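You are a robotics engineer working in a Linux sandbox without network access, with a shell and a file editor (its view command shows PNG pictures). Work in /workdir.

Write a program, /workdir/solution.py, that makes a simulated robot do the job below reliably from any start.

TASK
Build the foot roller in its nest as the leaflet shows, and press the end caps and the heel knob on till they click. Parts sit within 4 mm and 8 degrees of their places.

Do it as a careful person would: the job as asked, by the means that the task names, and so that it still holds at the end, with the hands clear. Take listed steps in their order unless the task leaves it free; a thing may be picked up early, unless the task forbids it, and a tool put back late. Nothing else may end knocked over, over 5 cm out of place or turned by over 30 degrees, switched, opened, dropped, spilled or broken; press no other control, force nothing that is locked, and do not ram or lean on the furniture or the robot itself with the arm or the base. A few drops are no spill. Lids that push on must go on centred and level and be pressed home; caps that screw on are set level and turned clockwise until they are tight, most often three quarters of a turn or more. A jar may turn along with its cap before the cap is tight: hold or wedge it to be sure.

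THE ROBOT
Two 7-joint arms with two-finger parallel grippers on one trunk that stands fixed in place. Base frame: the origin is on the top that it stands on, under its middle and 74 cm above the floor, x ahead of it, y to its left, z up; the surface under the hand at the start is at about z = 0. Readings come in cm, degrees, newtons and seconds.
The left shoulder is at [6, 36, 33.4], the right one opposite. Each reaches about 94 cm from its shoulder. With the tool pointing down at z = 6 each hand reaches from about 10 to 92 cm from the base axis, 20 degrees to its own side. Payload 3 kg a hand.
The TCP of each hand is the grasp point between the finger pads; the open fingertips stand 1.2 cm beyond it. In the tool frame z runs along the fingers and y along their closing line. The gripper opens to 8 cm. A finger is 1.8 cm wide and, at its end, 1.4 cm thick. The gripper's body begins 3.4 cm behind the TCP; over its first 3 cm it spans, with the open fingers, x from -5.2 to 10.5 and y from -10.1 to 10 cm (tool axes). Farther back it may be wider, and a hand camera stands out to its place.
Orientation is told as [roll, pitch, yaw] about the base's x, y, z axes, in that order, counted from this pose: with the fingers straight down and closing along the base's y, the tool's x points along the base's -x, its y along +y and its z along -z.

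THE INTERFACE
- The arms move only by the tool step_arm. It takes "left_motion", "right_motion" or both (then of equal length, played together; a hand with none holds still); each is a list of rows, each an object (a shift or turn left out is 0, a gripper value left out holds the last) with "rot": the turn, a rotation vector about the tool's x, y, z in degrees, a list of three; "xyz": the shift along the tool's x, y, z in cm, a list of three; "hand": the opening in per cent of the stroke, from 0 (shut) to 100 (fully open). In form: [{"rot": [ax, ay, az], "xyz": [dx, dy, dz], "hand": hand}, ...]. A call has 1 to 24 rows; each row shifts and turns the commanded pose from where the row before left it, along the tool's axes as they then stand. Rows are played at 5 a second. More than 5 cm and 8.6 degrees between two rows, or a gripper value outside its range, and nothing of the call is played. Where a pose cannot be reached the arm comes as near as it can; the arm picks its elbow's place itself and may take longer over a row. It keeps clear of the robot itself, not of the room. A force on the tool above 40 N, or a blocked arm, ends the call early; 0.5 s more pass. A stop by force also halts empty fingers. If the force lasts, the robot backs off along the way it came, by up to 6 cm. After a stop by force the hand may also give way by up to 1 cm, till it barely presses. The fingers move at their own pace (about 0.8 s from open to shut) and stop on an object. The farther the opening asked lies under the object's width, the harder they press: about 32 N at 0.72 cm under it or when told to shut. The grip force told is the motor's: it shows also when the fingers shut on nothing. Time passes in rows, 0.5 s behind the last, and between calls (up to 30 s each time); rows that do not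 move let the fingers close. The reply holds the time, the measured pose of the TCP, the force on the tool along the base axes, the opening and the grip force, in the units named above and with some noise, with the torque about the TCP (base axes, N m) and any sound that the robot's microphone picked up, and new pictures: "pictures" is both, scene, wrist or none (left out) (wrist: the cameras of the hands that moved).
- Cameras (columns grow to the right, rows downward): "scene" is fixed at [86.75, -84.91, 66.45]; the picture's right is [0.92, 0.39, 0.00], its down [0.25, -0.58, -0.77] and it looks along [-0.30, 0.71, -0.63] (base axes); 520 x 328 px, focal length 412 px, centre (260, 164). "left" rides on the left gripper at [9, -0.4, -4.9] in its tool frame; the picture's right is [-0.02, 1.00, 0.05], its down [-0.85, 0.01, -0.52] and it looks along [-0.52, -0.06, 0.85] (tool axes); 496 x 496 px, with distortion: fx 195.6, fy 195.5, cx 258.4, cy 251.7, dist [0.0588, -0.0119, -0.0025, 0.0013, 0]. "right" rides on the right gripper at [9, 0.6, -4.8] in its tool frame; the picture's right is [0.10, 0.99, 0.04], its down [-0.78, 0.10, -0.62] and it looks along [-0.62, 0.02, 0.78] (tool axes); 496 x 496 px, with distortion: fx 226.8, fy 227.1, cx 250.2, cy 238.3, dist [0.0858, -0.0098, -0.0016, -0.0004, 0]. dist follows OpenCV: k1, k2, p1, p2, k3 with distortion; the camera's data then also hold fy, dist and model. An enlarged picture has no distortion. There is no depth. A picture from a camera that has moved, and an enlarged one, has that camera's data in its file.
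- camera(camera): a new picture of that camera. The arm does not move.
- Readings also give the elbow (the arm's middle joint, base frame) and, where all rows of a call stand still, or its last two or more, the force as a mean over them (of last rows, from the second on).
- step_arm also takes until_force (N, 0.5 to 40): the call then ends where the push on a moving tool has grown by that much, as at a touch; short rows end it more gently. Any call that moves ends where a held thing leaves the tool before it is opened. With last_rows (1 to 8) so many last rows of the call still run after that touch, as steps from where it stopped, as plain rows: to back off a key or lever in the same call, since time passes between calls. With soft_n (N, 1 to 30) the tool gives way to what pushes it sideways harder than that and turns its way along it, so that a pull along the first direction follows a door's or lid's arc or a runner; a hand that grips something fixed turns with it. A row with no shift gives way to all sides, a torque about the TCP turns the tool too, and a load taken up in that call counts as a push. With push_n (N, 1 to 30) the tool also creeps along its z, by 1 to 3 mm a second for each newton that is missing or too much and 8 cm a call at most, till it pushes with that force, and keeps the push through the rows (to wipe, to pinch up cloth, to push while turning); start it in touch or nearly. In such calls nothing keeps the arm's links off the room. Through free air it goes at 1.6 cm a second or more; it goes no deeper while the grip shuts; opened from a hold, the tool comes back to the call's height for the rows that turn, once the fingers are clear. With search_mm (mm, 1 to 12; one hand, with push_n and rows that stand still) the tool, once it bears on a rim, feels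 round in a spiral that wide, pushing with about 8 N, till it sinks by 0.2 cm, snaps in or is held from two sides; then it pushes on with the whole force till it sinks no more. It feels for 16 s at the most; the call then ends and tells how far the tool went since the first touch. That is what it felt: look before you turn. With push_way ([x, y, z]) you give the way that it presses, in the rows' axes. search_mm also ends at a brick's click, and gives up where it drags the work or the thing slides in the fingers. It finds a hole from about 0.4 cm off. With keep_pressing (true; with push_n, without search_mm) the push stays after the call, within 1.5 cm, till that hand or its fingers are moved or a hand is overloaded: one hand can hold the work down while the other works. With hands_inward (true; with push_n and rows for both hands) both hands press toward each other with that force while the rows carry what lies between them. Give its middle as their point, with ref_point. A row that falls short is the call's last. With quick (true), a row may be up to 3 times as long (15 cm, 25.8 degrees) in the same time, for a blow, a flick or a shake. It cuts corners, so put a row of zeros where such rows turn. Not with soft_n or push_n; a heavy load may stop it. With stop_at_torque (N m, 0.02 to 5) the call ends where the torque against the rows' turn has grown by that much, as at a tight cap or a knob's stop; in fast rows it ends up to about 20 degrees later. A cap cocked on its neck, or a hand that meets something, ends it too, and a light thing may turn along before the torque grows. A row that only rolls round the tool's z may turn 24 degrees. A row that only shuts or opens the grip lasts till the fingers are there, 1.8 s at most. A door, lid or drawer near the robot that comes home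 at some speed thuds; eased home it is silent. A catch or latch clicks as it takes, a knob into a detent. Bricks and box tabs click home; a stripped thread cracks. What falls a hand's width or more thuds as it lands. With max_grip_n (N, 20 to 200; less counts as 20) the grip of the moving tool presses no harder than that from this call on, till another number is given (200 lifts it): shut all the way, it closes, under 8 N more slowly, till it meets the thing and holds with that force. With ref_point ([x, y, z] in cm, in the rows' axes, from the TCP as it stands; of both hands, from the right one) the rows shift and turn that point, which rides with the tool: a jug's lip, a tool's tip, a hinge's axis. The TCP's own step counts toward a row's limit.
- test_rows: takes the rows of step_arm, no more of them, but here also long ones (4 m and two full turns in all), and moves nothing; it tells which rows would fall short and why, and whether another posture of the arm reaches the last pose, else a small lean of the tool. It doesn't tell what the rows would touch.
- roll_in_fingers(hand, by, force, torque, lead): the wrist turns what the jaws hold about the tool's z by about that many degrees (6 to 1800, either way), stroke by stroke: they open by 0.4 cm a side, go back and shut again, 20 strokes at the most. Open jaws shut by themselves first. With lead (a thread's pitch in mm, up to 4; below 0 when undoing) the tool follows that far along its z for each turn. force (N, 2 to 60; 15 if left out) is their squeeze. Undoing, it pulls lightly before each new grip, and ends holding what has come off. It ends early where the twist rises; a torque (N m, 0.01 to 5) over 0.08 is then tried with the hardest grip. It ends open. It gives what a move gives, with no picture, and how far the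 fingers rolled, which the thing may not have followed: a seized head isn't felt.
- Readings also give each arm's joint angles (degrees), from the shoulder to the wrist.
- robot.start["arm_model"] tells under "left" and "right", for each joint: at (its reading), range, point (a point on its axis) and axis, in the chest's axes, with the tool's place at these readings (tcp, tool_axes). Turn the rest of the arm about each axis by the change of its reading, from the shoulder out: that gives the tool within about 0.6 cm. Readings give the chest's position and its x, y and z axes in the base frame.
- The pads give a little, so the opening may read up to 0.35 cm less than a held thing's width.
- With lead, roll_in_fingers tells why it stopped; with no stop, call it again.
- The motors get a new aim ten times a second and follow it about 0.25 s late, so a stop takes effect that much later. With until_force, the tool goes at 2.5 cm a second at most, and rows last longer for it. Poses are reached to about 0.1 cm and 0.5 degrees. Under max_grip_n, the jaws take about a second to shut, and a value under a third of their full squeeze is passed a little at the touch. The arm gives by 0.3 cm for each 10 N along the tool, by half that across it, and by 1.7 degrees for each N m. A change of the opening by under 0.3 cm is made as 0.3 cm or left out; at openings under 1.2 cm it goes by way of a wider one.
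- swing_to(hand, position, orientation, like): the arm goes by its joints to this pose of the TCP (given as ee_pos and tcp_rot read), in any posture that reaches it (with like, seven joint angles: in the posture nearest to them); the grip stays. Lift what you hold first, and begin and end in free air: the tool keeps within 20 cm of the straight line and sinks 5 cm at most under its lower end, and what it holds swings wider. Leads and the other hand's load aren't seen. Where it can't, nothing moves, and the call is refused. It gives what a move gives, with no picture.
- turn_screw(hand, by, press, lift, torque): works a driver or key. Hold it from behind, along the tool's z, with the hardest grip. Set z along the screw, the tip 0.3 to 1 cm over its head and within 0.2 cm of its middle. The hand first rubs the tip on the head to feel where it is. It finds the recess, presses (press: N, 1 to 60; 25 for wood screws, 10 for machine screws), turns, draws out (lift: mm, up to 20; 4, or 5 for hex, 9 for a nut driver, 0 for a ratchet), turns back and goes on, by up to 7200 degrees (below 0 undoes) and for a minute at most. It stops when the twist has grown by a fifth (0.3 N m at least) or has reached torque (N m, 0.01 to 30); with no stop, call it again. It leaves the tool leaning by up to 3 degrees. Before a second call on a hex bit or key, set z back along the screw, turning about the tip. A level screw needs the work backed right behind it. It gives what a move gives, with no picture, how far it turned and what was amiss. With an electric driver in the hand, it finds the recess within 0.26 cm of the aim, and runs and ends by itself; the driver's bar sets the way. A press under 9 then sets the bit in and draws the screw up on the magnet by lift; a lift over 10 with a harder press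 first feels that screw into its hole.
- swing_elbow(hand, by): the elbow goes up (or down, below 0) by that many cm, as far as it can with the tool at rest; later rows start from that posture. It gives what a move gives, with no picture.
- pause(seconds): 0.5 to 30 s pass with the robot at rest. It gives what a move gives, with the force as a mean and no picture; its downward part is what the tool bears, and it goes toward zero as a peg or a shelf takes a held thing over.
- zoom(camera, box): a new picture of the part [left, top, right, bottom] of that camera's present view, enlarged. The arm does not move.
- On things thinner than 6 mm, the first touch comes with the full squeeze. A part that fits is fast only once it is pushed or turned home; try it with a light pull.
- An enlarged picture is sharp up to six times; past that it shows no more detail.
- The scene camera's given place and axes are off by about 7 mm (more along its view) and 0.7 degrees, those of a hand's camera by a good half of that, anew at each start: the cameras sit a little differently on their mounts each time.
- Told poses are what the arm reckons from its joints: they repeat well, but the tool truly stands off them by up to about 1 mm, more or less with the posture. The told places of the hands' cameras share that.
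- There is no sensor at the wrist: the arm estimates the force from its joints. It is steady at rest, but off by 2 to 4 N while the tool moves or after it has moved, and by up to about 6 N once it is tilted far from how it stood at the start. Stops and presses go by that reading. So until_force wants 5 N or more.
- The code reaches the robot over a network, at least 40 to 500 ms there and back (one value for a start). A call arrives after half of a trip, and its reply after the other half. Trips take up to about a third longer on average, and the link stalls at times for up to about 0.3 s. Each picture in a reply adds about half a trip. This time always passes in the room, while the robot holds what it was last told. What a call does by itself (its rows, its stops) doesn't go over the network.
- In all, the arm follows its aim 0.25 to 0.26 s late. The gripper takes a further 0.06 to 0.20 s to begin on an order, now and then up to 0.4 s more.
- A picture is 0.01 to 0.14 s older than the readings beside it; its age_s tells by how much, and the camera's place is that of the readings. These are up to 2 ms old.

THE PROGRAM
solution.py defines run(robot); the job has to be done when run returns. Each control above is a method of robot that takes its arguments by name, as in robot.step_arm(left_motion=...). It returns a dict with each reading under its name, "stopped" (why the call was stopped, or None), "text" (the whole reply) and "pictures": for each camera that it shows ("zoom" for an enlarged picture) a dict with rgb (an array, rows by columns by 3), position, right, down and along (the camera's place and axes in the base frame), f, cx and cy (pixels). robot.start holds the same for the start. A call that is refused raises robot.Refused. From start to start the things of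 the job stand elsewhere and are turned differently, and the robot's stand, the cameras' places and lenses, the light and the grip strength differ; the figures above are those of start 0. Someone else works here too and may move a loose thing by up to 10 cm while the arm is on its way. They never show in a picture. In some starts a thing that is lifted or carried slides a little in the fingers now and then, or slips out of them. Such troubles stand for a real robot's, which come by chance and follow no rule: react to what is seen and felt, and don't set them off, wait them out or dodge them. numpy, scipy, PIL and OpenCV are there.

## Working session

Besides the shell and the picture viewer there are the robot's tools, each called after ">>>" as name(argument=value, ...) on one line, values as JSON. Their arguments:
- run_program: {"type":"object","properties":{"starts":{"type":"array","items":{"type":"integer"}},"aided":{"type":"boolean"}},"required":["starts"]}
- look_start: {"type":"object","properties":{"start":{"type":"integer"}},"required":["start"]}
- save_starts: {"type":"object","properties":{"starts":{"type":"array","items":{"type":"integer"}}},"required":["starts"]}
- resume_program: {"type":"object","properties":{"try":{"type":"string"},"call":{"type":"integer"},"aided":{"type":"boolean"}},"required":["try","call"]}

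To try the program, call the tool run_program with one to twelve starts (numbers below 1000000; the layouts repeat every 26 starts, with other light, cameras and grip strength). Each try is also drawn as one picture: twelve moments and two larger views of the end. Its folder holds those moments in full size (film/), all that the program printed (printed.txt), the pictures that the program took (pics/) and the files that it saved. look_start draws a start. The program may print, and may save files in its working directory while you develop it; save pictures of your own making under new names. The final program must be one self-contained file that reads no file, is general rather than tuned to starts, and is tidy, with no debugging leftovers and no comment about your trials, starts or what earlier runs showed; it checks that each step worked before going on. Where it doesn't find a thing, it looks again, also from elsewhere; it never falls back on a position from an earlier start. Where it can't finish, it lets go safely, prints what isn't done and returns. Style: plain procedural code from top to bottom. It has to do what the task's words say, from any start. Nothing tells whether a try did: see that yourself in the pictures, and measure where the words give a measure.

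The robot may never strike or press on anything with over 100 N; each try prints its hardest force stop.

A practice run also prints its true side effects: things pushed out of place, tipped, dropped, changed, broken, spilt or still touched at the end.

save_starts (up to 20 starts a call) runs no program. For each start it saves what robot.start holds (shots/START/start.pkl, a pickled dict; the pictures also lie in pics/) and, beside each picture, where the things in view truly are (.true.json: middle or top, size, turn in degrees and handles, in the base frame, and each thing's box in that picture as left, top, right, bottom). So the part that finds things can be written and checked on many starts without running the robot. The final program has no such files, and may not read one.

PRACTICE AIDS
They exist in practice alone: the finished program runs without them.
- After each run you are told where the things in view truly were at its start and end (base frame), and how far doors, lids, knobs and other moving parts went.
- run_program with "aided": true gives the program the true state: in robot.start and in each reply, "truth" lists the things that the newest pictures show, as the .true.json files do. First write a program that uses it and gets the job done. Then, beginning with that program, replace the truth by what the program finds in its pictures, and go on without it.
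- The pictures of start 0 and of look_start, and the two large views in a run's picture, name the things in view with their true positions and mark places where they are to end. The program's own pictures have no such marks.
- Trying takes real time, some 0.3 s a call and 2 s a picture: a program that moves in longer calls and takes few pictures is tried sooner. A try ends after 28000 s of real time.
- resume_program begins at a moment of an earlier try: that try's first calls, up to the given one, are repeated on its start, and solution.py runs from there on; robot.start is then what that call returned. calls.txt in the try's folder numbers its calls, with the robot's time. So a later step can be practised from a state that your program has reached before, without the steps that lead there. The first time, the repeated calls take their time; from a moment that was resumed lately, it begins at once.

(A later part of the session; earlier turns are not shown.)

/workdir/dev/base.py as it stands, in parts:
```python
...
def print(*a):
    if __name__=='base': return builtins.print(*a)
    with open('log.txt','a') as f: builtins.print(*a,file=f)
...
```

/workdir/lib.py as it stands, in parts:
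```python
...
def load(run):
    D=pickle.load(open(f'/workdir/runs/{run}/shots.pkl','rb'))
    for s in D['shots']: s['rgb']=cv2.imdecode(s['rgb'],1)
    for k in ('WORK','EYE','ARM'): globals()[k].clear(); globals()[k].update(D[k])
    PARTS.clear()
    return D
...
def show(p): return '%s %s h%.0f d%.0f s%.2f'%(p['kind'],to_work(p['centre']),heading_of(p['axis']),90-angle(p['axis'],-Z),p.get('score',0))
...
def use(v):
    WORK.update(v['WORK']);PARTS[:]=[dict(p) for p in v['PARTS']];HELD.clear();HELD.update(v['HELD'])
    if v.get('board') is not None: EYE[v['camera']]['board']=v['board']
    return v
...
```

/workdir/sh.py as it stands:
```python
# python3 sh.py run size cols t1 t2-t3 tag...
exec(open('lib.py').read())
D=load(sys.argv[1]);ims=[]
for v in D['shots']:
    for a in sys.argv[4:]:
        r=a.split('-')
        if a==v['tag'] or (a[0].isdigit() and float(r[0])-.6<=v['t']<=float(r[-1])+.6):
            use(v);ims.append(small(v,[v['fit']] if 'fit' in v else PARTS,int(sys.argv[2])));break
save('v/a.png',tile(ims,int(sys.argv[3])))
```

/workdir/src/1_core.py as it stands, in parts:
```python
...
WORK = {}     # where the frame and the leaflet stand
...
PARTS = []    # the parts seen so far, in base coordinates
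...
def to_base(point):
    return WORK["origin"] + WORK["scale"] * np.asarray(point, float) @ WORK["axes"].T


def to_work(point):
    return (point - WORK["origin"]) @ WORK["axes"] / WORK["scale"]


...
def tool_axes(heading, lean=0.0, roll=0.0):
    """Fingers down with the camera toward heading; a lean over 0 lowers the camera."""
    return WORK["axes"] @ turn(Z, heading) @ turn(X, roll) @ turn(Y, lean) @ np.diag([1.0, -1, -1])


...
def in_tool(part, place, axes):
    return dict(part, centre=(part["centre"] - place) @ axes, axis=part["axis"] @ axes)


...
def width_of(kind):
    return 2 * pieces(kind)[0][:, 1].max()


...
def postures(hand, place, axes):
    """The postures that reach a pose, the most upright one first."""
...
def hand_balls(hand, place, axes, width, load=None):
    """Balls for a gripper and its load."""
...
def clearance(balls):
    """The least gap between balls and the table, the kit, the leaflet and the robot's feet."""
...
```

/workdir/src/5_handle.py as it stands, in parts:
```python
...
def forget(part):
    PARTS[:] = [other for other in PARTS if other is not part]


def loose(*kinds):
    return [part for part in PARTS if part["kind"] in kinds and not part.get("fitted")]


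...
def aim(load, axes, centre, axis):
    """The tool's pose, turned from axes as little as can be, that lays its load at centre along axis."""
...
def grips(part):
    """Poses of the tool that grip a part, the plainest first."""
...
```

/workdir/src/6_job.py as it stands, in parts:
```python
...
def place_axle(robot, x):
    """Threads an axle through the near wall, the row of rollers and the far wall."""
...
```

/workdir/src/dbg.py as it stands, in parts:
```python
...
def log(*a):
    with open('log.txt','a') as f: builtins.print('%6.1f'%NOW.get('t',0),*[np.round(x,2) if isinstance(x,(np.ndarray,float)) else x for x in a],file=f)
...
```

>>> run_program(starts=[1,2,3,0], aided=true)

```text
start 1: the program ran to its end; ended at 1645 s after 889 calls; force stops 0; side effects: none; picture: runs/022_start1/film.png
truly, at the start (base frame, cm): ribbed brown roller middle [67.9, -53.5, 2.0], turned 1.0 degrees; fluted teal roller middle [67.9, -47.9, 2.0], turned 0.0 degrees; fluted teal roller middle [61.5, -52.4, 2.0], turned 5.0 degrees; ribbed brown roller middle [67.7, -42.3, 2.0], turned 1.0 degrees; roller axle middle [52.0, -3.5, 1.5], turned -179.0 degrees; fluted teal roller middle [55.0, -48.2, 2.0], turned -179.0 degrees; ribbed brown roller middle [54.9, -39.6, 2.0], turned 168.0 degrees; ribbed brown roller middle [55.1, -53.8, 2.0], turned -179.0 degrees; fluted teal roller middle [61.3, -48.1, 2.0], turned 1.0 degrees; roller axle middle [48.3, -3.6, 1.5], turned -179.0 degrees; ribbed brown roller middle [48.4, -48.3, 2.0], turned -179.0 degrees; fluted teal roller middle [48.5, -53.9, 2.0], turned -179.0 degrees; fluted teal roller middle [61.2, -42.5, 2.0], turned 1.0 degrees; ribbed brown roller middle [48.1, -42.7, 2.0], turned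 1.0 degrees; roller axle middle [42.4, -2.9, 1.0], turned 165.0 degrees; axle end cap middle [66.7, 10.8, 1.3], turned -179.0 degrees
truly, at the end (base frame, cm): ribbed brown roller middle [55.7, -27.8, 3.0], turned -179.0 degrees; fluted teal roller middle [67.2, -24.8, 3.0], turned -179.0 degrees; fluted teal roller middle [55.6, -22.2, 3.0], turned 1.0 degrees; ribbed brown roller middle [67.1, -19.2, 3.0], turned -179.0 degrees; roller axle middle [67.2, -23.0, 3.1], turned 1.0 degrees; fluted teal roller middle [61.5, -27.7, 3.0], turned 1.0 degrees; ribbed brown roller middle [67.3, -27.6, 3.0], turned 1.0 degrees; ribbed brown roller middle [55.6, -19.4, 3.0], turned 1.0 degrees; fluted teal roller middle [61.4, -19.3, 3.0], turned -179.0 degrees; roller axle middle [61.4, -23.0, 3.1], turned 1.0 degrees; ribbed brown roller middle [61.5, -24.9, 3.0], turned 1.0 degrees; fluted teal roller middle [55.7, -25.0, 3.0], turned 1.0 degrees; fluted teal roller middle [67.2, -22.0, 3.0], turned -179.0 degrees; ribbed brown roller middle [61.4, -22.1, 3.0], turned -179.0 degrees; roller axle middle [55.6, -23.1, 3.1], turned 1.0 degrees; axle end cap middle [55.8, -31.5, 3.1], turned -179.0 degrees
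The foot roller is built.

start 2: the program ran to its end; ended at 616 s after 343 calls; force stops 0; side effects: none; picture: runs/022_start2/film.png
truly, at the start (base frame, cm): ribbed brown roller middle [78.9, -8.0, 2.4], turned 55.0 degrees; fluted teal roller middle [79.8, -16.4, 2.4], turned -125.0 degrees; fluted teal roller middle [71.5, -18.5, 2.4], turned -125.0 degrees; ribbed brown roller middle [74.3, -4.8, 2.4], turned 55.0 degrees; roller axle middle [33.8, 5.4, 1.9], turned -125.0 degrees; fluted teal roller middle [82.3, -10.3, 2.4], turned 51.0 degrees; ribbed brown roller middle [75.1, -13.3, 2.4], turned 55.0 degrees; ribbed brown roller middle [65.7, -14.6, 2.4], turned 52.0 degrees; fluted teal roller middle [70.6, -10.1, 2.4], turned 55.0 degrees; roller axle middle [31.7, 2.4, 1.9], turned -125.0 degrees; ribbed brown roller middle [76.1, -21.7, 2.4], turned -125.0 degrees; fluted teal roller middle [72.3, -27.0, 2.4], turned -125.0 degrees; fluted teal roller middle [68.6, -24.5, 2.4], turned 51.0 degrees; ribbed brown roller middle [63.1, -20.7, 2.4], turned 55.0 degrees; roller axle middle [29.6, -0.7, 1.9], turned -125.0 degrees; axle end cap middle [31.0, 25.7, 1.7], turned 55.0 degrees
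truly, at the end (base frame, cm): ribbed brown roller middle [78.9, -8.0, 2.4], turned 55.0 degrees; fluted teal roller middle [79.8, -16.4, 2.4], turned -125.0 degrees; fluted teal roller middle [59.8, 5.1, 3.4], turned 55.0 degrees; ribbed brown roller middle [55.2, 8.3, 3.4], turned -125.0 degrees; roller axle middle [58.3, 6.2, 3.4], turned 55.0 degrees; fluted teal roller middle [58.6, -1.1, 3.4], turned 55.0 degrees; ribbed brown roller middle [56.3, 0.6, 3.3], turned -125.0 degrees; ribbed brown roller middle [62.1, 3.5, 3.4], turned -125.0 degrees; fluted teal roller middle [57.5, 6.7, 3.4], turned -125.0 degrees; roller axle middle [31.7, 2.3, 1.9], turned -125.0 degrees; ribbed brown roller middle [76.1, -21.7, 2.4], turned -125.0 degrees; fluted teal roller middle [72.3, -27.0, 2.4], turned -125.0 degrees; fluted teal roller middle [51.7, 3.7, 3.3], turned -125.0 degrees; ribbed brown roller middle [54.0, 2.1, 3.3], turned -125.0 degrees; roller axle middle [29.6, -0.7, 1.9], turned -125.0 degrees; axle end cap middle [31.0, 25.7, 1.7], turned 55.0 degrees
Not done: the axle of row 2, and all steps after it

start 3: the program ran to its end; ended at 1538 s after 783 calls; force stops 2, the hardest at 62 N; side effects: fr board was pushed out of place; picture: runs/022_start3/film.png
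truly, at the start (base frame, cm): ribbed brown roller middle [71.2, -15.1, 2.2], turned -144.0 degrees; fluted teal roller middle [78.9, -23.8, 2.2], turned -139.0 degrees; fluted teal roller middle [55.8, -28.6, 2.2], turned 41.0 degrees; ribbed brown roller middle [74.0, -18.2, 2.2], turned -141.0 degrees; roller axle middle [32.7, 5.2, 1.7], turned -139.0 degrees; fluted teal roller middle [73.7, -28.4, 2.2], turned 41.0 degrees; ribbed brown roller middle [61.0, -24.0, 2.2], turned 44.0 degrees; ribbed brown roller middle [68.7, -32.7, 2.2], turned -139.0 degrees; fluted teal roller middle [69.9, -24.0, 2.2], turned 43.0 degrees; roller axle middle [29.8, 2.7, 1.7], turned -139.0 degrees; ribbed brown roller middle [65.5, -18.9, 2.2], turned 38.0 degrees; fluted teal roller middle [63.5, -37.3, 2.2], turned 41.0 degrees; fluted teal roller middle [59.7, -32.9, 2.2], turned 41.0 degrees; ribbed brown roller middle [64.9, -28.3, 2.2], turned -139.0 degrees; roller axle middle [25.4, -1.9, 1.2], turned -154.0 degrees; axle end cap middle [34.9, 26.5, 1.5], turned 41.0 degrees
truly, at the end (base frame, cm): ribbed brown roller middle [51.0, 18.8, 3.3], turned 42.0 degrees; fluted teal roller middle [45.9, 6.5, 3.3], turned 42.0 degrees; fluted teal roller middle [54.9, 14.5, 3.3], turned -138.0 degrees; ribbed brown roller middle [50.4, 10.5, 3.3], turned -138.0 degrees; roller axle middle [53.6, 15.9, 3.3], turned 42.0 degrees; fluted teal roller middle [52.4, 8.3, 3.3], turned -138.0 degrees; ribbed brown roller middle [48.5, 12.6, 3.3], turned -138.0 degrees; ribbed brown roller middle [47.9, 4.3, 3.3], turned 42.0 degrees; fluted teal roller middle [52.9, 16.7, 3.3], turned -138.0 degrees; roller axle middle [49.1, 11.9, 3.3], turned 42.0 degrees; ribbed brown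 roller middle [56.8, 12.3, 3.3], turned -138.0 degrees; fluted teal roller middle [44.0, 8.6, 3.3], turned -138.0 degrees; fluted teal roller middle [46.5, 14.8, 3.3], turned -138.0 degrees; ribbed brown roller middle [42.0, 10.8, 3.3], turned 42.0 degrees; roller axle middle [44.7, 7.9, 3.3], turned 42.0 degrees; axle end cap middle [59.4, 9.5, 3.3], turned 42.0 degrees
Not done: the end cap of row 3, and all steps after it

start 0: the program ran to its end; ended at 750 s after 407 calls; force stops 0; side effects: none; picture: runs/022_start0/film.png
truly, at the start (base frame, cm): ribbed brown roller middle [68.8, -46.8, 2.5], turned 4.0 degrees; fluted teal roller middle [68.6, -41.2, 2.5], turned 2.0 degrees; fluted teal roller middle [61.9, -35.7, 2.5], turned 2.0 degrees; ribbed brown roller middle [68.5, -35.5, 2.5], turned 2.0 degrees; roller axle middle [52.2, 3.5, 2.1], turned -178.0 degrees; fluted teal roller middle [48.8, -36.1, 2.5], turned -174.0 degrees; ribbed brown roller middle [62.1, -40.8, 2.5], turned -5.0 degrees; ribbed brown roller middle [49.3, -49.4, 2.5], turned -175.0 degrees; fluted teal roller middle [55.7, -47.2, 2.5], turned 2.0 degrees; roller axle middle [48.5, 3.4, 2.1], turned -178.0 degrees; ribbed brown roller middle [55.5, -41.6, 2.5], turned 2.0 degrees; fluted teal roller middle [62.4, -47.0, 2.5], turned -178.0 degrees; fluted teal roller middle [49.0, -41.7, 2.5], turned 4.0 degrees; ribbed brown roller middle [55.5, -35.9, 2.5], turned -178.0 degrees; roller axle middle [44.7, 3.3, 2.1], turned -178.0 degrees; axle end cap middle [67.0, 18.0, 1.9], turned 2.0 degrees
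truly, at the end (base frame, cm): ribbed brown roller middle [68.8, -46.8, 2.5], turned 4.0 degrees; fluted teal roller middle [67.8, -17.7, 3.5], turned -178.0 degrees; fluted teal roller middle [67.7, -14.8, 3.5], turned -178.0 degrees; ribbed brown roller middle [67.6, -12.0, 3.5], turned -178.0 degrees; roller axle middle [67.7, -15.8, 3.6], turned 2.0 degrees; fluted teal roller middle [61.7, -12.0, 3.5], turned 2.0 degrees; ribbed brown roller middle [61.9, -14.8, 3.5], turned -178.0 degrees; ribbed brown roller middle [49.3, -49.4, 2.5], turned -170.0 degrees; fluted teal roller middle [55.7, -47.2, 2.5], turned 2.0 degrees; roller axle middle [48.4, 3.4, 2.1], turned 1.0 degrees; ribbed brown roller middle [61.9, -17.7, 3.5], turned -178.0 degrees; fluted teal roller middle [62.4, -47.0, 2.5], turned -178.0 degrees; fluted teal roller middle [62.0, -20.5, 3.5], turned -178.0 degrees; ribbed brown roller middle [67.8, -20.5, 3.5], turned 2.0 degrees; roller axle middle [44.7, 3.3, 2.1], turned -178.0 degrees; axle end cap middle [67.0, 18.0, 1.9], turned 2.0 degrees
Not done: the axle of row 2, and all steps after it
```

```bash
cd /workdir; cat > lg.sh <<'E'
#!/bin/bash
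# lg.sh run t0 t1 : log lines in a time range
awk -v a=$2 -v b=$3 '($1+0>=a && $1+0<=b) || $1+0==0' runs/$1/log.txt | grep -v ' END ' | sed -E 's/ +/ /g; s/\[ /[/g; s/ \]/]/g; s/stopped in row //; s/ hand\)//' | cut -c1-${4:-170}
E
chmod +x lg.sh; ./lg.sh 022_start2 540 620; echo; ./lg.sh 022_start0 590 750
```

```text
 546.3 survey left ('axle', 'knob', 'cap') (-8, 21) [('axle', 2), ('knob', 1), ('cap', 3)]
 546.3 fetch axle [-13.22 12.85 1.24] h90 d0 s0.86 None None 2.34
 546.3 fetch axle [-16.99 12.88 1.24] h91 d0 s0.85 None None 2.33
 556.0 survey left ('axle', 'knob', 'cap') (-8, 21) [('axle', 2), ('knob', 1), ('cap', 3)]
 556.0 fetch axle [-13.23 12.83 1.25] h90 d-0 s0.87 None None 2.31
 556.0 fetch axle [-17.02 12.9 1.24] h90 d-0 s0.86 None None 2.32
 565.6 survey left ('axle', 'knob', 'cap') (-8, 21) [('axle', 2), ('knob', 1), ('cap', 3)]
 565.6 fetch axle [-13.21 12.87 1.24] h90 d0 s0.86 None None 2.39
 565.6 fetch axle [-17. 12.92 1.24] h90 d-0 s0.86 None None 2.33
 615.9 cpu 52.03

 620.4 close right knob [-11.03 34.84 1.95] h63 d15 s0.96 err None
 620.4 fetch axle [-13.4 12.87 1.24] h90 d-0 s0.77 None None 3.59
 620.4 fetch axle [-17.11 12.9 1.23] h91 d0 s0.83 None None 3.6
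 620.4 fetch knob [-11.03 34.84 1.95] h63 d15 s0.96 ('right', [41, 43, 4, 97, 48, 42, 67], [-0.26, 0.5, -0.83], 4.79) [2. -14. 1.89] 0.15
 642.1 close right knob [-11.05 34.8 1.79] h66 d13 s0.96 err None
 647.9 glide off right [0.15 0.05 0.21] [0.98 -0.73 4.3]
 649.7 grip 3.37 3.39 31.3 [1.2 -2.1 7.1]
 659.2 inspect knob 1 0.87 [0.44 -0.03 0.26] [-3. -2.6 5.] guess err None 3.37
 666.2 let go knob [1.97 -13.85 1.84] h90 d14 s0.96
 668.1 fetch axle [-13.4 12.87 1.24] h90 d-0 s0.77 None None 1.61
 668.1 fetch axle [-17.11 12.9 1.23] h91 d0 s0.83 None None 1.6
 689.4 survey left ('axle', 'knob', 'cap') (-8, 21) [('axle', 2), ('knob', 1), ('cap', 3)]
 689.4 fetch axle [-13.41 12.84 1.24] h90 d0 s0.82 None None 1.59
 689.4 fetch axle [-17.12 12.88 1.23] h91 d0 s0.83 None None 1.55
 696.2 survey left ('axle', 'knob', 'cap') (-8, 21) [('axle', 2), ('knob', 1), ('cap', 3)]
 696.2 fetch axle [-13.42 12.85 1.25] h90 d-0 s0.79 None None 1.59
 696.2 fetch axle [-17.13 12.87 1.23] h91 d0 s0.83 None None 1.58
 750.0 cpu 61.14
```

```bash
cd /workdir && ./lg.sh 022_start3 0 2000 330 | grep -E '!!|posture|no route|short|LOST|backing' | grep -v ': touch'; echo; ./lg.sh 022_start3 1150 1540 | grep -v ' press '
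```

```text
 41.1 posture left [40. 16. 5. 137. 16. 2. -200.] [13. 19. 24. 135. -33. 3. -161.] [0.13 0.04 -0.02] 12.0
 88.7 posture right [21. 15. 2. 131. 42. 38. -204.] [-23. 20. 45. 133. 20. 31. -190.] [0.07 -0. 0.02] 12.0
 320.0 posture left [47. 11. -0. 126. -1. 69. -1.] [13. 13. 35. 126. -8. 69. 5.] [0.1 0.08 -0.06] 12.02
 942.2 posture right [-47. -28. 0. 150. 0. 58. -45.] [-25. -30. -21. 149. -12. 59. -35.] [0.23 -0.01 0.21] 12.04
1060.3 !! None snap
1176.5 !! None snap
1250.3 posture right [77. 30. -6. 119. 6. 31. 114.] [82. 31. -12. 120. 11. 31. 111.] [0.05 -0.12 -0.12] 0.38
1268.6 !! 17 (right: the force on the tool passed its limit at 40 N (the readings are from after the stop); the commanded pose is now the measured one 
1273.4 !! 20 (right: the force on the tool passed its limit at 62 N (the readings are from after the stop); the commanded pose is now the measured one 

1153.0 back 0 0 90 [38. 19. -0. 137. -0. 25. -10.]
1168.7 slipped on (0, 0) [-0. -0.26 0.06] [-1.26 -1.29 1.3]
1176.5 !! None snap
1181.6 let go cap [-0.04 -8.51 2.98] h90 d-0 s0.97
1202.0 refit 0.97 [0.01 -0.01 -0.] -0.0
1202.0 review right []
1216.6 survey left ('knob', 'cap') (-4, 39) [('knob', 1), ('cap', 2)]
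1216.6 fetch cap [0.67 7.18 1.1] h-90 d0 s0.85 None None 14.79
1216.6 fetch cap [-5.31 35.42 1.09] h-90 d-0 s0.95 ('right', [77, 30, -6, 119, 6, 31, 114], [0.0, 0.0, -1.0], 3.5) None 0.01
1250.3 posture right [77. 30. -6. 119. 6. 31. 114.] [82. 31. -12. 120. 11. 31. 111.] [0.05 -0.12 -0.12] 0.38
1251.2 close right cap [-5.29 35.5 1.11] h-90 d-0 s0.98 err None
1257.8 grip 2.02 2.1 31.9 [-0.5 -0.7 0.7]
1268.6 !! 17 (right: the force on the tool passed its limit at 40 N (the readings are from after the stop); the commanded pose is now the measured one 
1273.4 !! 20 (right: the force on the tool passed its limit at 62 N (the readings are from after the stop); the commanded pose is now the measured one 
1276.4 !! 12 (right: touch 
1277.5 let go cap [0.89 9.55 5.1] h88 d1 s0.98
1279.2 fetch cap [0.67 7.18 1.1] h-90 d0 s0.85 None None 13.95
1279.2 fetch cap [0.89 9.55 5.1] h88 d1 s0.98 ('right', [43, 24, 0, 122, 0, 34, -86], [0.0, 0.0, -1.0], 3.5) None 0.01
1296.0 close right cap [0.44 7.7 1.09] h91 d-0 s0.44 err None
1314.2 survey left ('cap',) (np.float64(0.88754354346011), np.float64(9.548602830544977)) [('cap', 3)]
1314.2 fetch cap [-15.55 5.7 1.09] h155 d-0 s0.90 ('left', [59, 27, -3, 125, -24, 26, -176], [0.19, -0.09, -0.98], 3.5) [2. 15. 1.19] 0.24
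1328.8 close left cap [-16.6 4.86 1.07] h159 d-1 s0.79 err None
1328.8 fetch cap [-16.6 4.86 1.07] h159 d-1 s0.79 ('right', [37, 10, 2, 156, 23, 14, -183], [0.04, 0.1, -0.99], 3.5) None 0.03
1355.7 close right cap [-15.81 5.29 1.09] h44 d89 s0.88 err None
1355.7 fetch cap [8.18 6.05 1.09] h90 d0 s0.96 None None 13.86
1355.7 fetch cap [15.01 6.03 0.6] h92 d-0 s0.84 ('right', [40, 53, 0, 77, 0, 57, -93], [-0.1, -0.0, -0.99], 3.5) None 0.06
1374.8 close right cap [15.42 7.57 0.59] h-161 d-0 s0.21 err None
1396.3 survey left ('cap',) (np.float64(15.014181723586816), np.float64(6.032606096782586)) [('cap', 2)]
1396.3 fetch cap [7.07 6.56 1.1] h-91 d1 s0.73 None None 13.45
1396.3 fetch cap [-15.81 5.29 1.09] h44 d89 s0.88 None None 27.06
1431.3 survey left ('knob', 'cap') (-4, 39) [('knob', 1), ('cap', 2)]
1431.3 fetch cap [7.07 6.56 1.1] h-91 d1 s0.73 None None 13.49
1431.3 fetch cap [-15.81 5.29 1.09] h44 d89 s0.88 None None 26.53
1463.7 survey left ('knob', 'cap') (-4, 39) [('knob', 1), ('cap', 2)]
1463.7 fetch cap [7.07 6.56 1.1] h-91 d1 s0.73 None None 13.38
1463.7 fetch cap [-15.81 5.29 1.09] h44 d89 s0.88 None None 26.46
1538.3 cpu 250.28
```

```bash
cd /workdir && ./lg.sh 022_start3 0 2000 | grep -E 'frame|refit' | awk '{printf "%s | ", $0} END {print ""}' | cut -c1-1500; ls runs/022_start3/film; grep -nE ' 12(5[5-9]|6[0-9]|7[0-9])\.' runs/022_start3/calls.txt | cut -c1-150
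```

```text
 88.7 frame 0.97 12 [53.44 -4.32 0.49] 41.3 99.95 [-0.05 -0.23 0.15 -0.32 -0.41 -0.09] [0.15 -0.27 0.67 -0.17 -0.41 -0.27] |  170.6 refit 0.96 [-0.01 0.02 0.02] 0.06 |  211.3 refit 0.99 [0.01 0.05 -0.01] -0.1 |  251.3 refit 0.99 [-0.03 0. -0.02] -0.03 |  291.8 refit 1.0 [0.02 -0.02 0.] 0.03 |  303.9 refit 0.99 [0.01 -0.02 -0.] -0.04 |  442.4 refit 0.97 [-0.02 -0.04 0.] 0.24 |  483.9 refit 0.98 [0.01 0.09 0.02] -0.03 |  523.8 refit 0.98 [0. 0.02 -0.01] -0.01 |  563.7 refit 1.0 [-0.01 -0.02 0.] -0.05 |  576.4 refit 1.0 [0.02 0.01 -0.01] -0.02 |  713.2 refit 0.96 [-0.03 -0.11 0.01] -0.09 |  754.5 refit 0.97 [-0.02 0.09 0.01] 0.28 |  794.3 refit 0.97 [-0.01 0.01 -0.01] 0.01 |  834.1 refit 0.95 [0.02 -0.04 -0.01] 0.11 |  846.4 refit 1.0 [0.01 -0. 0.01] -0.14 |  969.2 refit 0.99 [0.08 -0.13 0.01] -0.32 | 1085.9 refit 0.98 [-0.05 0.05 -0.01] 0.14 | 1202.0 refit 0.97 [0.01 -0.01 -0.] -0.0 | 
00_0s.png
01_50s.png
02_88s.png
03_155s.png
04_223s.png
05_355s.png
06_492s.png
07_713s.png
08_840s.png
09_1052s.png
10_1238s.png
11_1538s.png
690:690 1256.5 s step_arm
691:691 1257.8 s step_arm
692:692 1259.7 s step_arm
693:693 1260.0 s test_rows
694:694 1264.4 s step_arm
695:695 1264.6 s test_rows
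696:696 1268.6 s step_arm
697:697 1268.9 s test_rows
698:698 1273.4 s step_arm
699:699 1276.4 s step_arm
700:700 1277.5 s step_arm
701:701 1279.2 s step_arm
```

View /workdir/runs/022_start3/film.png

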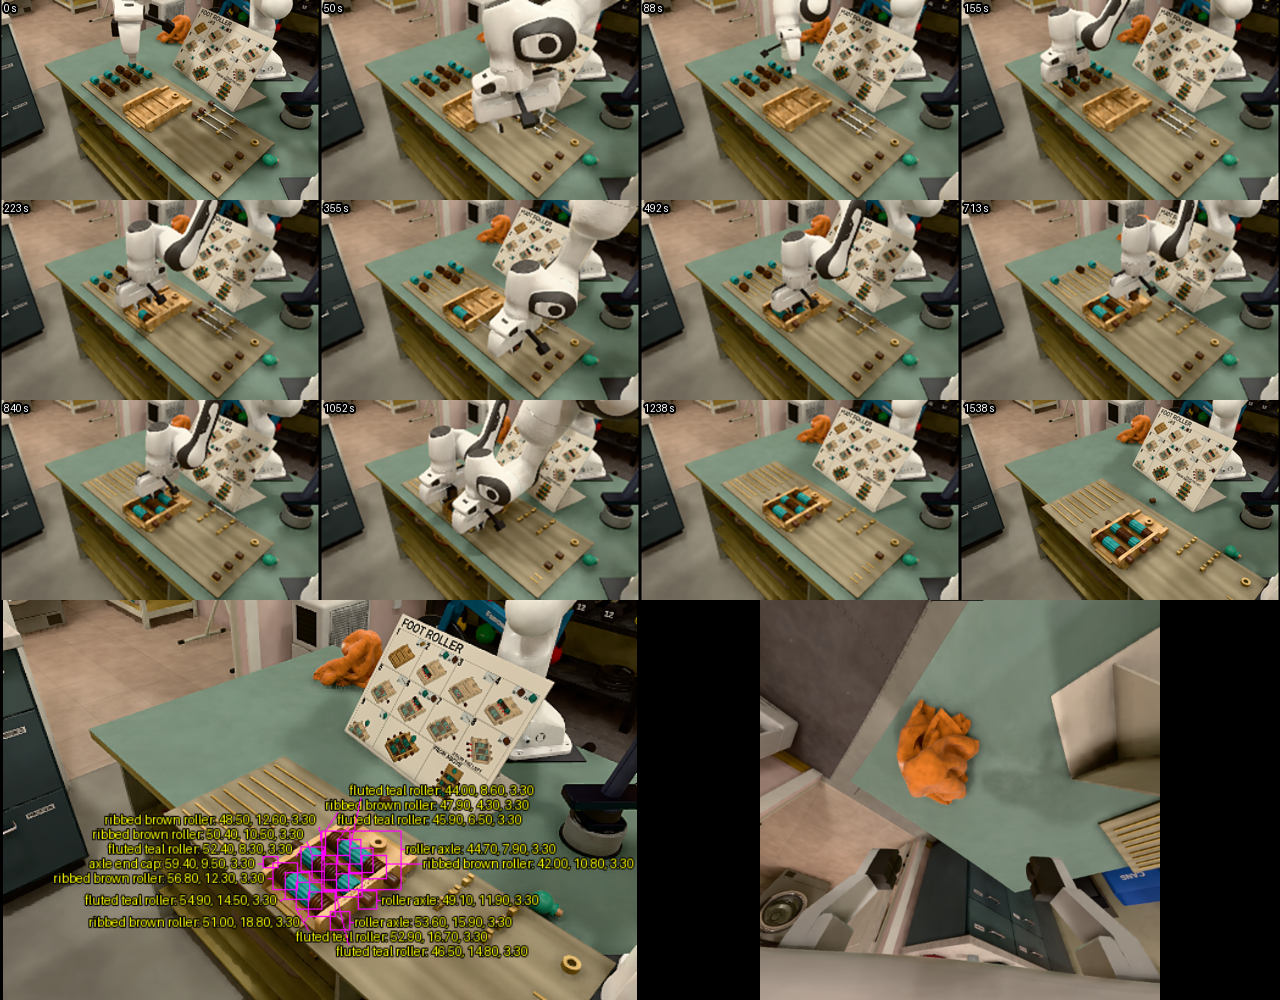

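```bash
cd /workdir
cat > t.py <<'E'
exec(open('lib.py').read())
GO={}
def fetch(robot,kind,goal): GO['g']=goal
def survey(*a): pass
for run,t in (('022_start2',546.3),('022_start0',689.4)):
    D=load(run);v=[v for v in D['shots'] if abs(v['t']-t)<.5][0];use(v)
    print([show(p) for p in PARTS if to_work(p['centre'])[1]>6])
E
python3 t.py;  ./lg.sh 022_start1 0 2000 | grep -vE ' press |refit|let go|survey| grip |touch|close' | awk 'NR>12' | cut -c1-130 | head -150
```

```text
['knob [-14.82  45.6    1.28] h-36 d15 s0.65', 'cap [-5.41 35.35  1.07] h90 d-0 s0.93', 'cap [ 6.33 35.4   1.07] h-89 d0 s0.85', 'cap [ 0.44 35.42  1.07] h-88 d-0 s0.85', 'axle [6.05 8.19 2.94] h-90 d0 s0.75', 'axle [-13.22  12.85   1.24] h90 d0 s0.86', 'axle [-16.99  12.88   1.24] h91 d0 s0.85']
['cap [ 0.28 35.25  1.05] h91 d-0 s0.97', 'cap [-5.47 35.25  1.05] h89 d-0 s0.97', 'cap [ 6.21 35.28  1.05] h-89 d-0 s0.93', 'axle [5.9  8.37 2.93] h-90 d-0 s0.73', 'axle [-17.12  12.88   1.23] h91 d0 s0.83', 'axle [-13.41  12.84   1.24] h90 d0 s0.82']
 197.3 fetch teal [-0.59 -19.88 1.75] h92 d-2 s0.85 ('right', [-7, 26, 0, 126, 0, 28, -100], [0.0, 0.0, -1.0], 4.59) None 0.01
 226.0 inspect teal 1 0.87 [-0.15 0.03 -0.02] [-0. -0. 3.5] guess err [0.02 -0.01 0.13 1. 90.] 3.23
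 231.8 lowered 1.12 [6.01 1.13 2.92] [0.2 0.1 0.6]
 237.1 fetch teal [6.25 -25.7 1.79] h89 d-1 s0.93 ('right', [-11, 35, 0, 109, 0, 36, -101], [0.0, 0.0, -1.0], 4.59) None 0.01
 265.8 inspect teal 1 0.86 [-0.07 0.02 -0.07] [0.1 0. 3.5] guess err [-0.04 -0.01 0.11 4.2 89.] 3.23
 271.6 lowered -1.78 [6.03 -1.82 2.95] [0.3 -0.9 0.5]
 276.9 fetch brown [-7.11 -16.93 1.77] h77 d-2 s0.82 ('right', [-4, 19, 0, 139, 0, 22, -82], [0.0, 0.0, -1.0], 4.67) None 0.01
 304.0 inspect brown 1 0.91 [0.02 0. -0.01] [-0. 0. 2.6] guess err [-0.06 0.06 0.12 -1.81 90.] 3.2
 307.1 lowered -4.37 [6.04 -4.44 6.19] [-1.4 0.3 1.]
 310.6 lowered -4.47 [6.02 -4.49 6.14] [-0.9 0.5 1.4]
 316.8 lowered -4.57 [5.98 -4.58 3.01] [-0.3 0.1 1.2]
 323.0 review right []
 339.5 fetch axle [-9.29 12.86 1.24] h90 d1 s0.84 ('left', [27, 47, 24, 92, -30, 55, -204], [0.0, 0.17, -0.98], 2.62) None 0.03
 372.2 inspect axle 1 0.69 [0.01 0.02 0.04] [-0. 0.2 -0.] guess err [-0.01 -0.05 0.01 2.1 90.] 1.94
 373.6 one view 0.74 [-0.07 -0.02 0.] [-0. 0. -0.]
 373.6 watch [19. 50. 1. 67. 12. 79. -145.]
 385.1 inspect axle 2 0.4 [0.05 -0.01 -0.07] [0. -0. 0.2] guess err [0.01 -0.03 0.09 2.12 90.] 1.94
 408.5 pushed 0 0 [6.02 8.1 2.82] [0.62 1.09 -0.2]
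 426.4 fetch teal [-0.62 -25.69 1.71] h90 d-0 s0.93 ('right', [-12, 28, 0, 123, 0, 29, -103], [0.0, 0.0, -1.0], 4.59) None 0.01
 457.2 inspect teal 1 0.6 [-0.17 0.02 -0.06] [0.1 -0. 4.] guess err [0.04 -0.03 0.11 -0.7 90.] 3.23
 463.2 lowered 4.01 [-0.01 4.06 2.92] [-0.9 0.3 0.7]
 467.8 fetch brown [-14.14 -19.91 1.73] h88 d-2 s0.81 ('right', [-9, 13, 0, 151, 0, 17, -98], [0.0, 0.0, -1.0], 4.67) None 0.01
 495.6 inspect brown 1 0.91 [-0.07 0.04 -0.02] [-0. 0. 2.5] guess err [0.06 -0.03 0.05 2.3 90.] 3.23
 501.6 lowered 1.12 [0.04 1.19 2.95] [0. 0.5 -0.2]
 506.9 fetch brown [-13.86 -25.71 1.74] h92 d-0 s0.56 ('right', [-16, 14, 0, 148, 0, 18, -109], [0.0, 0.0, -1.0], 4.67) None 0.01
 535.4 inspect brown 1 0.84 [0.01 0.04 -0.05] [0. 0. 2.3] guess err [-0.03 -0.05 0.04 -3.4 90.] 3.2
 541.2 lowered -1.78 [0.03 -1.72 2.9] [-0.2 -0.9 1.2]
 547.2 fetch teal [-7.11 -25.7 1.69] h90 d-0 s0.92 ('right', [-14, 21, 0, 136, 0, 23, -105], [0.0, 0.0, -1.0], 4.59) None 0.01
 575.2 inspect teal 1 0.64 [-0.1 -0.03 -0.1] [0.1 0. 3.1] guess err [0. 0.01 0.1 0.1 90.] 3.2
 581.1 lowered -4.37 [-0.1 -4.41 3.] [0.5 -1.9 2.5]
 588.4 review right []
 608.8 fetch axle [-13.3 12.81 1.24] h90 d0 s0.81 ('left', [24, 40, 25, 106, -26, 39, -204], [0.0, 0.0, -1.0], 3.42) None 0.02
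 641.9 inspect axle 1 0.86 [0.17 0.04 0.02] [0. 0.4 1.1] guess err [-0.03 -0.1 -0.17 6. 91.] 1.9
 643.5 one view 0.81 [0.05 0.01 -0.01] [0. 0.4 0.6]
 643.5 watch [16. 55. 2. 60. 19. 93. -147.]
 655.0 inspect axle 2 0.57 [-0.14 -0. 0.1] [0. 0.2 1.7] guess err [0.17 -0.04 -0.19 6.9 91.] 1.9
 665.0 posture right [-75. -28. 0. 150. 0. 58. -45.] [-61. -29. -13. 149. -8. 59. -39.] [0.17 -0.12 0.27] 12.07
 677.5 pushed 0 0 [-0.07 8.16 2.78] [-0.37 1.21 -2.]
 695.7 fetch brown [-7.28 -31.48 1.73] h90 d2 s0.83 ('right', [-20, 22, 0, 133, 0, 25, -111], [0.0, 0.0, -1.0], 4.67) None 0.01
 725.6 inspect brown 1 0.8 [-0.03 0.01 -0.02] [0.1 0. 2.5] guess err [-0.01 -0.02 -0.01 0.21 90.] 3.2
 731.5 lowered 4.01 [-6.03 4.12 2.91] [0.4 0.5 0.1]
 737.1 fetch teal [-0.58 -30.26 1.74] h94 d1 s0.87 ('right', [-16, 29, 0, 121, 0, 30, -112], [0.0, 0.0, -1.0], 4.59) None 0.01
 766.2 inspect teal 1 0.34 [-0.02 0.01 -0.15] [0.2 -0.1 3.3] guess err [-0.09 -0.01 0.21 -3.7 90.] 3.2
 772.0 lowered 1.12 [-5.97 1.08 2.9] [-0.1 -0.4 1.5]
 777.3 fetch teal [-14.05 -31.56 1.75] h91 d0 s0.90 ('right', [-23, 16, 0, 144, 0, 20, -115], [0.0, 0.0, -1.0], 4.59) None 0.01
 805.3 inspect teal 1 0.63 [0.01 0.01 -0.08] [0.2 -0. 4.3] guess err [-0.15 -0.02 0.1 3.9 90.] 3.23
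 811.1 lowered -1.78 [-6.01 -1.76 2.96] [-1. -0.4 0.8]
 815.8 fetch brown [6.14 -31.47 1.78] h90 d1 s0.80 ('right', [-16, 37, 0, 105, 0, 37, -106], [0.0, 0.0, -1.0], 4.67) None 0.01
 844.5 inspect brown 1 0.78 [0.02 0.02 -0.05] [0.1 -0. 2.2] guess err [-0.02 -0.02 0.07 -1.19 90.] 3.23
 847.5 lowered -4.37 [-5.84 -4.4 6.22] [-0.9 0. 2.7]
 851.0 lowered -4.47 [-6.02 -4.45 6.24] [-1.6 -0.9 0.3]
 854.6 lowered -4.57 [-6.07 -4.61 5.83] [1. 0. 1.5]
 858.1 lowered -4.47 [-5.93 -4.52 6.22] [0.2 1.8 1.3]
 864.2 lowered -4.57 [-6.11 -4.59 2.93] [0.5 2.6 0.9]
 871.1 review right []
 890.6 fetch axle [-19.4 13.86 1.22] h89 d1 s0.85 ('left', [31, 33, 21, 117, -21, 33, -204], [0.0, 0.0, -1.0], 3.42) None 0.02
 923.8 inspect axle 1 0.8 [-0. 0.01 0.12] [-0. 0.4 -0.4] guess err [0.08 0.03 -0.48 15.4 93.] 1.94
 925.1 one view 0.81 [0.01 0.01 -0.03] [0. 0.3 0.5]
 925.1 watch [18. 43. 2. 83. 20. 84. -149.]
 937.4 inspect axle 2 0.49 [-0.06 -0. 0.] [0. 0.2 1.] guess err [0.1 -0.03 -0.32 14.4 92.] 1.94
 950.6 pushed 0 0 [-6. 23.87 2.94] [-0.73 -1.38 0.7]
 954.5 pushed 0 -0.22 [-5.96 23.9 2.71] [0.81 0.48 -2.1]
 967.9 pushed 0 0.22 [-6.05 8.2 2.89] [-0.95 2.12 0.]
 982.1 review left []
 992.9 fetch cap [7.16 7.23 1.09] h-89 d0 s0.70 None None 16.03
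 992.9 fetch cap [0.65 7.25 1.09] h-90 d0 s0.81 None None 17.17
 992.9 fetch cap [0.71 33.72 1.09] h-92 d-0 s0.88 ('right', [61, 53, -28, 84, 29, 50, 114], [0.0, 0.0, -1.0], 3.42) None 0.01
1060.0 inspect cap 1 0.82 [0.12 0. -0.08] [0. -0. -1.1] guess err None 1.94
1064.8 back 0 0 90 [38. 59. -0. 63. 0. 58. -51.]
1082.9 slipped on (0, 0) [-0.03 -0.36 0.07] [-1.67 -2.76 3.3]
1091.4 !! None snap
1117.5 review right []
1133.2 fetch cap [0.56 7.28 1.1] h-90 d0 s0.81 None None 13.46
1133.2 fetch cap [7.07 7.28 1.1] h-89 d0 s0.70 None None 13.79
1133.2 fetch cap [-5.35 35.42 1.09] h-89 d-0 s0.91 ('right', [68, 48, -29, 94, 30, 46, 114], [0.0, 0.0, -1.0], 3.42) None 0.01
1197.1 inspect cap 1 0.81 [0.12 -0.01 -0.07] [0. -0. -1.1] guess err None 1.94
1202.4 back 0 0 90 [41. 50. -0. 81. 0. 50. -48.]
1211.4 posture left [41. 50. -0. 81. 0. 50. -48.] [25. 52. 20. 80. -20. 52. -37.] [-0.33 -0.13 -0.07] 11.84
1220.1 slipped on (0, 0) [-0.06 -0.3 0.02] [-0.93 -1.08 3.4]
1229.6 !! None snap
1256.0 review right []
1272.7 fetch cap [0.57 7.31 1.11] h-90 d0 s0.81 None None 13.86
1272.7 fetch cap [7.08 7.32 1.1] h-89 d0 s0.70 None None 14.1
1272.7 fetch cap [6.25 35.37 1.09] h91 d-0 s0.97 ('right', [38, 60, 0, 64, 0, 56, -55], [0.0, 0.0, -1.0], 3.42) None 0.01
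1337.0 inspect cap 1 0.79 [0.16 -0.03 -0.1] [0. -0. -1.5] guess err [-0. -0.04 0.07 1.2 90.] 1.94
1342.5 back 0 0 90 [44. 43. 0. 94. 0. 44. -45.]
1358.8 slipped on (0, 0) [0.03 -0.49 0.12] [-3.24 -1.63 1.9]
1367.5 !! None snap
1394.2 review right []
1411.0 fetch knob [-8.72 45.12 1.24] h45 d19 s0.94 ('left', [30, 23, -2, 136, -82, 42, -32], [0.49, 0.49, -0.72], 4.75) None 0.02
1434.1 inspect knob 1 0.95 [-0.16 0.01 0.07] [0.6 0.3 -0.3] guess err None 3.33
1435.5 one view 0.92 [-0.02 -0.01 0.] [0.9 -0.1 -0.5]
1435.5 watch [-3. 25. 1. 105. 20. 80. -152.]
1445.5 inspect knob 2 0.94 [-0.07 -0.01 0.03] [-1.6 -0.7 0.8] guess err None 3.33
1449.7 slipped on (0, 0) [-0.01 -0.01 1.06] [-2.51 -0.35 -2.3]
1454.0 slipped on (0, -0.22) [0.01 -0.14 1.1] [-2.42 -0.75 -0.4]
1458.6 slipped on (0, 0.22) [0.01 0.17 1.18] [-1.25 -2.37 -0.6]
1463.0 slipped on (0, 0) [-0.05 -0.02 1.04] [-2.92 -1.04 -1.6]
1467.2 slipped on (0.22, 0) [0.33 0.06 1.2] [-0.79 0.52 -1.1]
1471.7 slipped on (-0.22, 0) [-0.15 0.04 1.] [-1. 0.02 0.1]
1475.8 slipped on (0, -0.45) [-0.1 -0.46 1.18] [-2.77 1.26 -1.3]
1480.2 slipped on (0, 0.45) [-0.03 0.47 1.2] [-1.59 0.43 -1.4]
1501.9 inspect knob 1 0.94 [-0.06 -0.03 0.01] [2.7 0.5 -1.3] guess err None 3.33
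1522.4 fetch knob [2.02 15.15 2.09] h-90 d25 s0.94 ('left', [30, 46, 6, 95, 71, 33, 64], [0.0, -0.69, -0.72], 4.75) None 0.02
1551.8 inspect knob 1 0.95 [-0.03 -0.01 0.02] [-1.2 0.6 0.5] guess err None 3.3
1553.1 one view 0.88 [0.06 0.01 0.01] [-0.9 0.5 0.3]
1553.1 watch [3. 11. 1. 121. 15. 64. -146.]
1563.1 inspect knob 2 0.91 [0.07 0. 0.03] [-2.8 0.7 1.] guess err None 3.3
1567.3 slipped on (0, 0) [-0.07 0.03 0.3] [-2.2 -0.15 -0.4]
1573.3 !! None snap
1597.4 review left []
1618.3 posture right [25. 13. -1. 131. -40. 40. -65.] [-9. 16. 34. 130. -51. 46. -58.] [-0.04 -0.09 -0.14] 12.03
1645.2 cpu 136.27
```

```bash
cd /workdir && rm -f v/a.png; python3 sh.py 022_start1 496 3 385 655 937 
```

```text
(no output)
```

View /workdir/v/a.png

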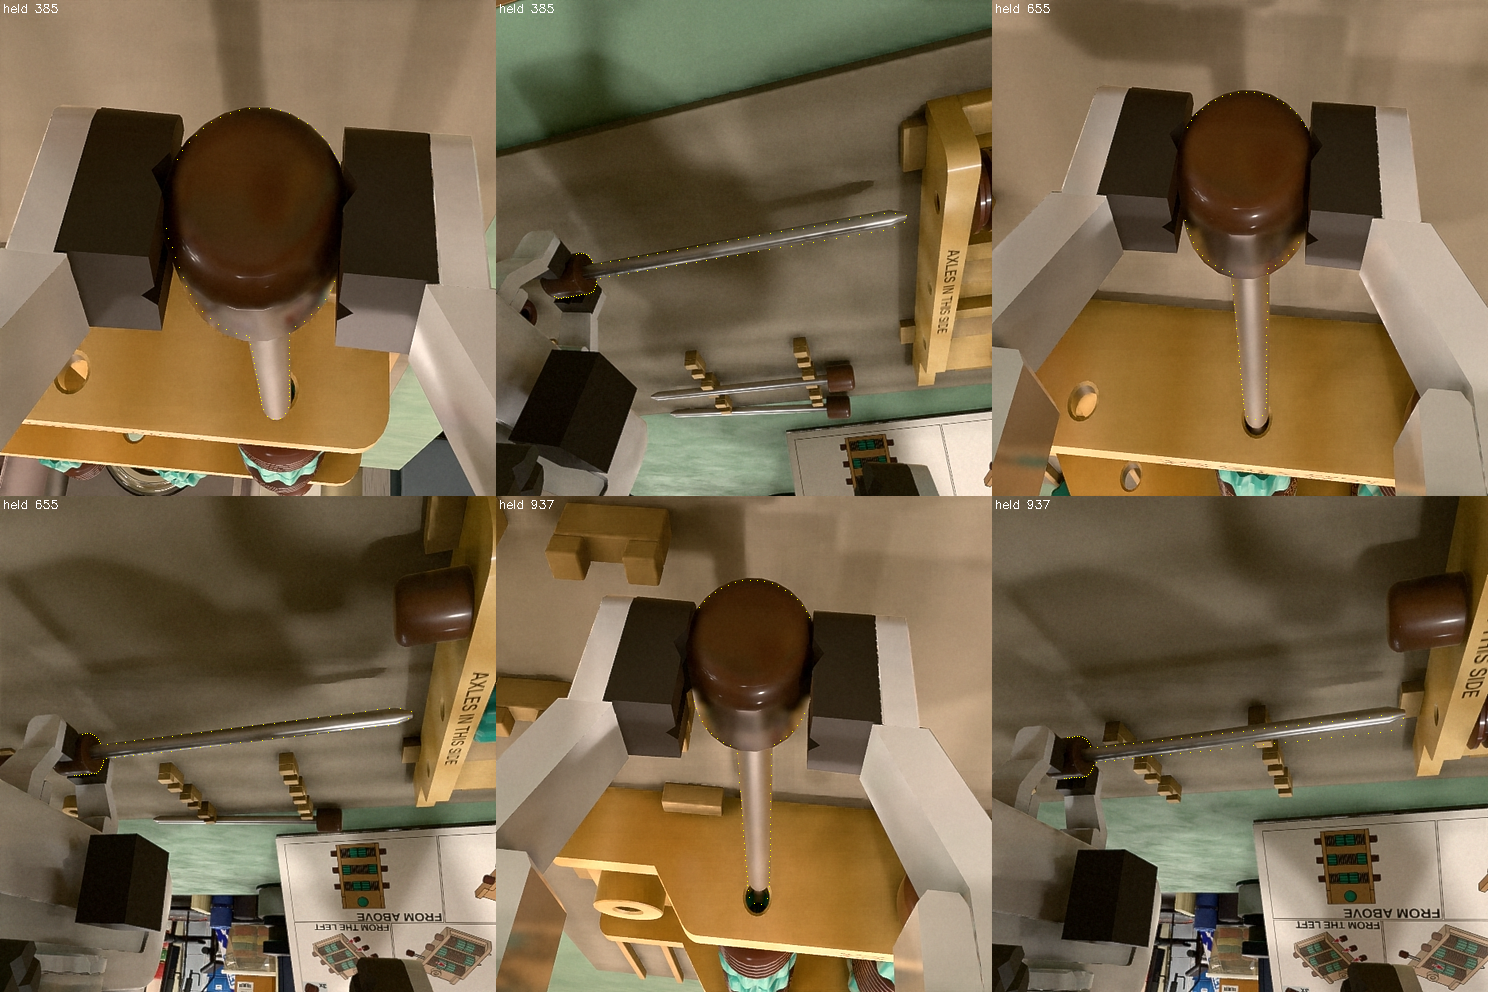

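```bash
cd /workdir && cat > t.py <<'E'
exec(open('lib.py').read())
GO={}
def fetch(robot,kind,goal): GO['g']=goal
def survey(*a): pass
for run,t in (('022_start2',546.3),('022_start0',689.4)):
    D=load(run);v=[v for v in D['shots'] if abs(v['t']-t)<.5][0];use(v)
    place_axle(None,0.);g=GO['g'];p=loose('axle')[0];forget(p)
    pl,ax=next(grips(p));ld=in_tool(p,pl,ax)
    print(WORK['scale'],clearance(hand_balls('left',pl,ax,width_of('axle')+.6)))
    place,axes=aim(ld,tool_axes(90),np.zeros(3),WORK['axes']@g['axis'])
    for c in to_base(g['way']):
        b=hand_balls('left',place+c,axes,width_of('axle')+.6);cl=[clearance(x[None]) for x in b];i=np.argmin(cl)
        print(to_work(c),round(cl[i],2),i,to_work(b[i,:3]),len(postures('left',place+c,axes)))
    print([show(p) for p in PARTS if abs(to_work(p['centre'])[1])<9])
E
python3 t.py
```

```text
0.957098964469161 0.021660146223293042
[-0.   25.73  5.45] 4.37 9 [ 1.62 26.57  4.82] 1
[ 0.   24.73  2.95] 1.97 9 [ 1.62 25.57  2.32] 1
[-0.   22.92  2.95] 1.97 9 [ 1.62 23.76  2.32] 1
[-0.   21.12  2.95] 1.97 9 [ 1.62 21.95  2.32] 1
[-0.   19.31  2.95] 1.97 9 [ 1.62 20.14  2.32] 1
[-0.   17.5   2.95] 1.97 9 [ 1.62 18.34  2.32] 1
[-0.   15.69  2.95] 1.97 9 [ 1.62 16.53  2.32] 1
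[-0.   13.88  2.95] 1.97 9 [ 1.62 14.72  2.32] 1
[-0.   12.08  2.95] 1.97 9 [ 1.62 12.91  2.32] 1
[-0.   10.27  2.95] 1.83 0 [-1.62  9.75  2.32] 1
[0.   8.46 2.95] 0.52 0 [-1.62  7.94  2.32] 1
['brown [6.14 4.35 3.06] h-90 d-0 s0.90', 'teal [6.01 1.66 3.01] h-90 d-0 s0.81', 'teal [ 6.01 -1.38  2.96] h-90 d0 s0.83', 'brown [ 5.96 -4.5   2.86] h-90 d-0 s0.88', 'axle [6.05 8.19 2.94] h-90 d0 s0.75', 'teal [-0.02  4.41  3.03] h-90 d0 s0.81', 'brown [-0.03  1.52  2.89] h-90 d-0 s0.88', 'brown [-0.   -1.42  2.97] h-90 d-0 s0.90', 'teal [ 0.1  -4.23  2.89] h90 d0 s0.73']
0.9721637730042001 -0.013975355680881929
[-0.   25.73  5.45] 4.45 9 [ 1.62 26.55  4.83] 1
[ 0.   24.73  2.95] 2.02 9 [ 1.62 25.55  2.33] 1
[-0.   22.92  2.95] 2.02 9 [ 1.62 23.74  2.33] 1
[ 0.   21.12  2.95] 2.02 9 [ 1.62 21.94  2.33] 1
[-0.   19.31  2.95] 2.02 9 [ 1.62 20.13  2.33] 1
[ 0.   17.5   2.95] 2.02 9 [ 1.62 18.32  2.33] 1
[-0.   15.69  2.95] 2.02 9 [ 1.62 16.51  2.33] 1
[ 0.   13.88  2.95] 2.02 9 [ 1.62 14.71  2.33] 1
[-0.   12.08  2.95] 2.02 9 [ 1.62 12.9   2.33] 1
[ 0.   10.27  2.95] 1.88 0 [-1.62  9.75  2.33] 1
[-0.    8.46  2.95] 0.54 0 [-1.62  7.94  2.33] 1
['brown [6.01 4.36 2.92] h-90 d0 s0.92', 'teal [5.9  1.38 2.88] h-90 d0 s0.84', 'teal [ 5.95 -1.55  2.85] h-90 d-0 s0.82', 'brown [ 5.92 -4.33  2.86] h-90 d0 s0.90', 'axle [5.9  8.37 2.93] h-90 d-0 s0.73', 'teal [-0.03  4.23  2.98] h-90 d-0 s0.79', 'brown [-0.07  1.61  2.86] h-90 d0 s0.88', 'brown [ 0.01 -1.38  2.83] h-90 d-0 s0.90', 'teal [-0.03 -4.41  2.67] h-90 d0 s0.82']
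```

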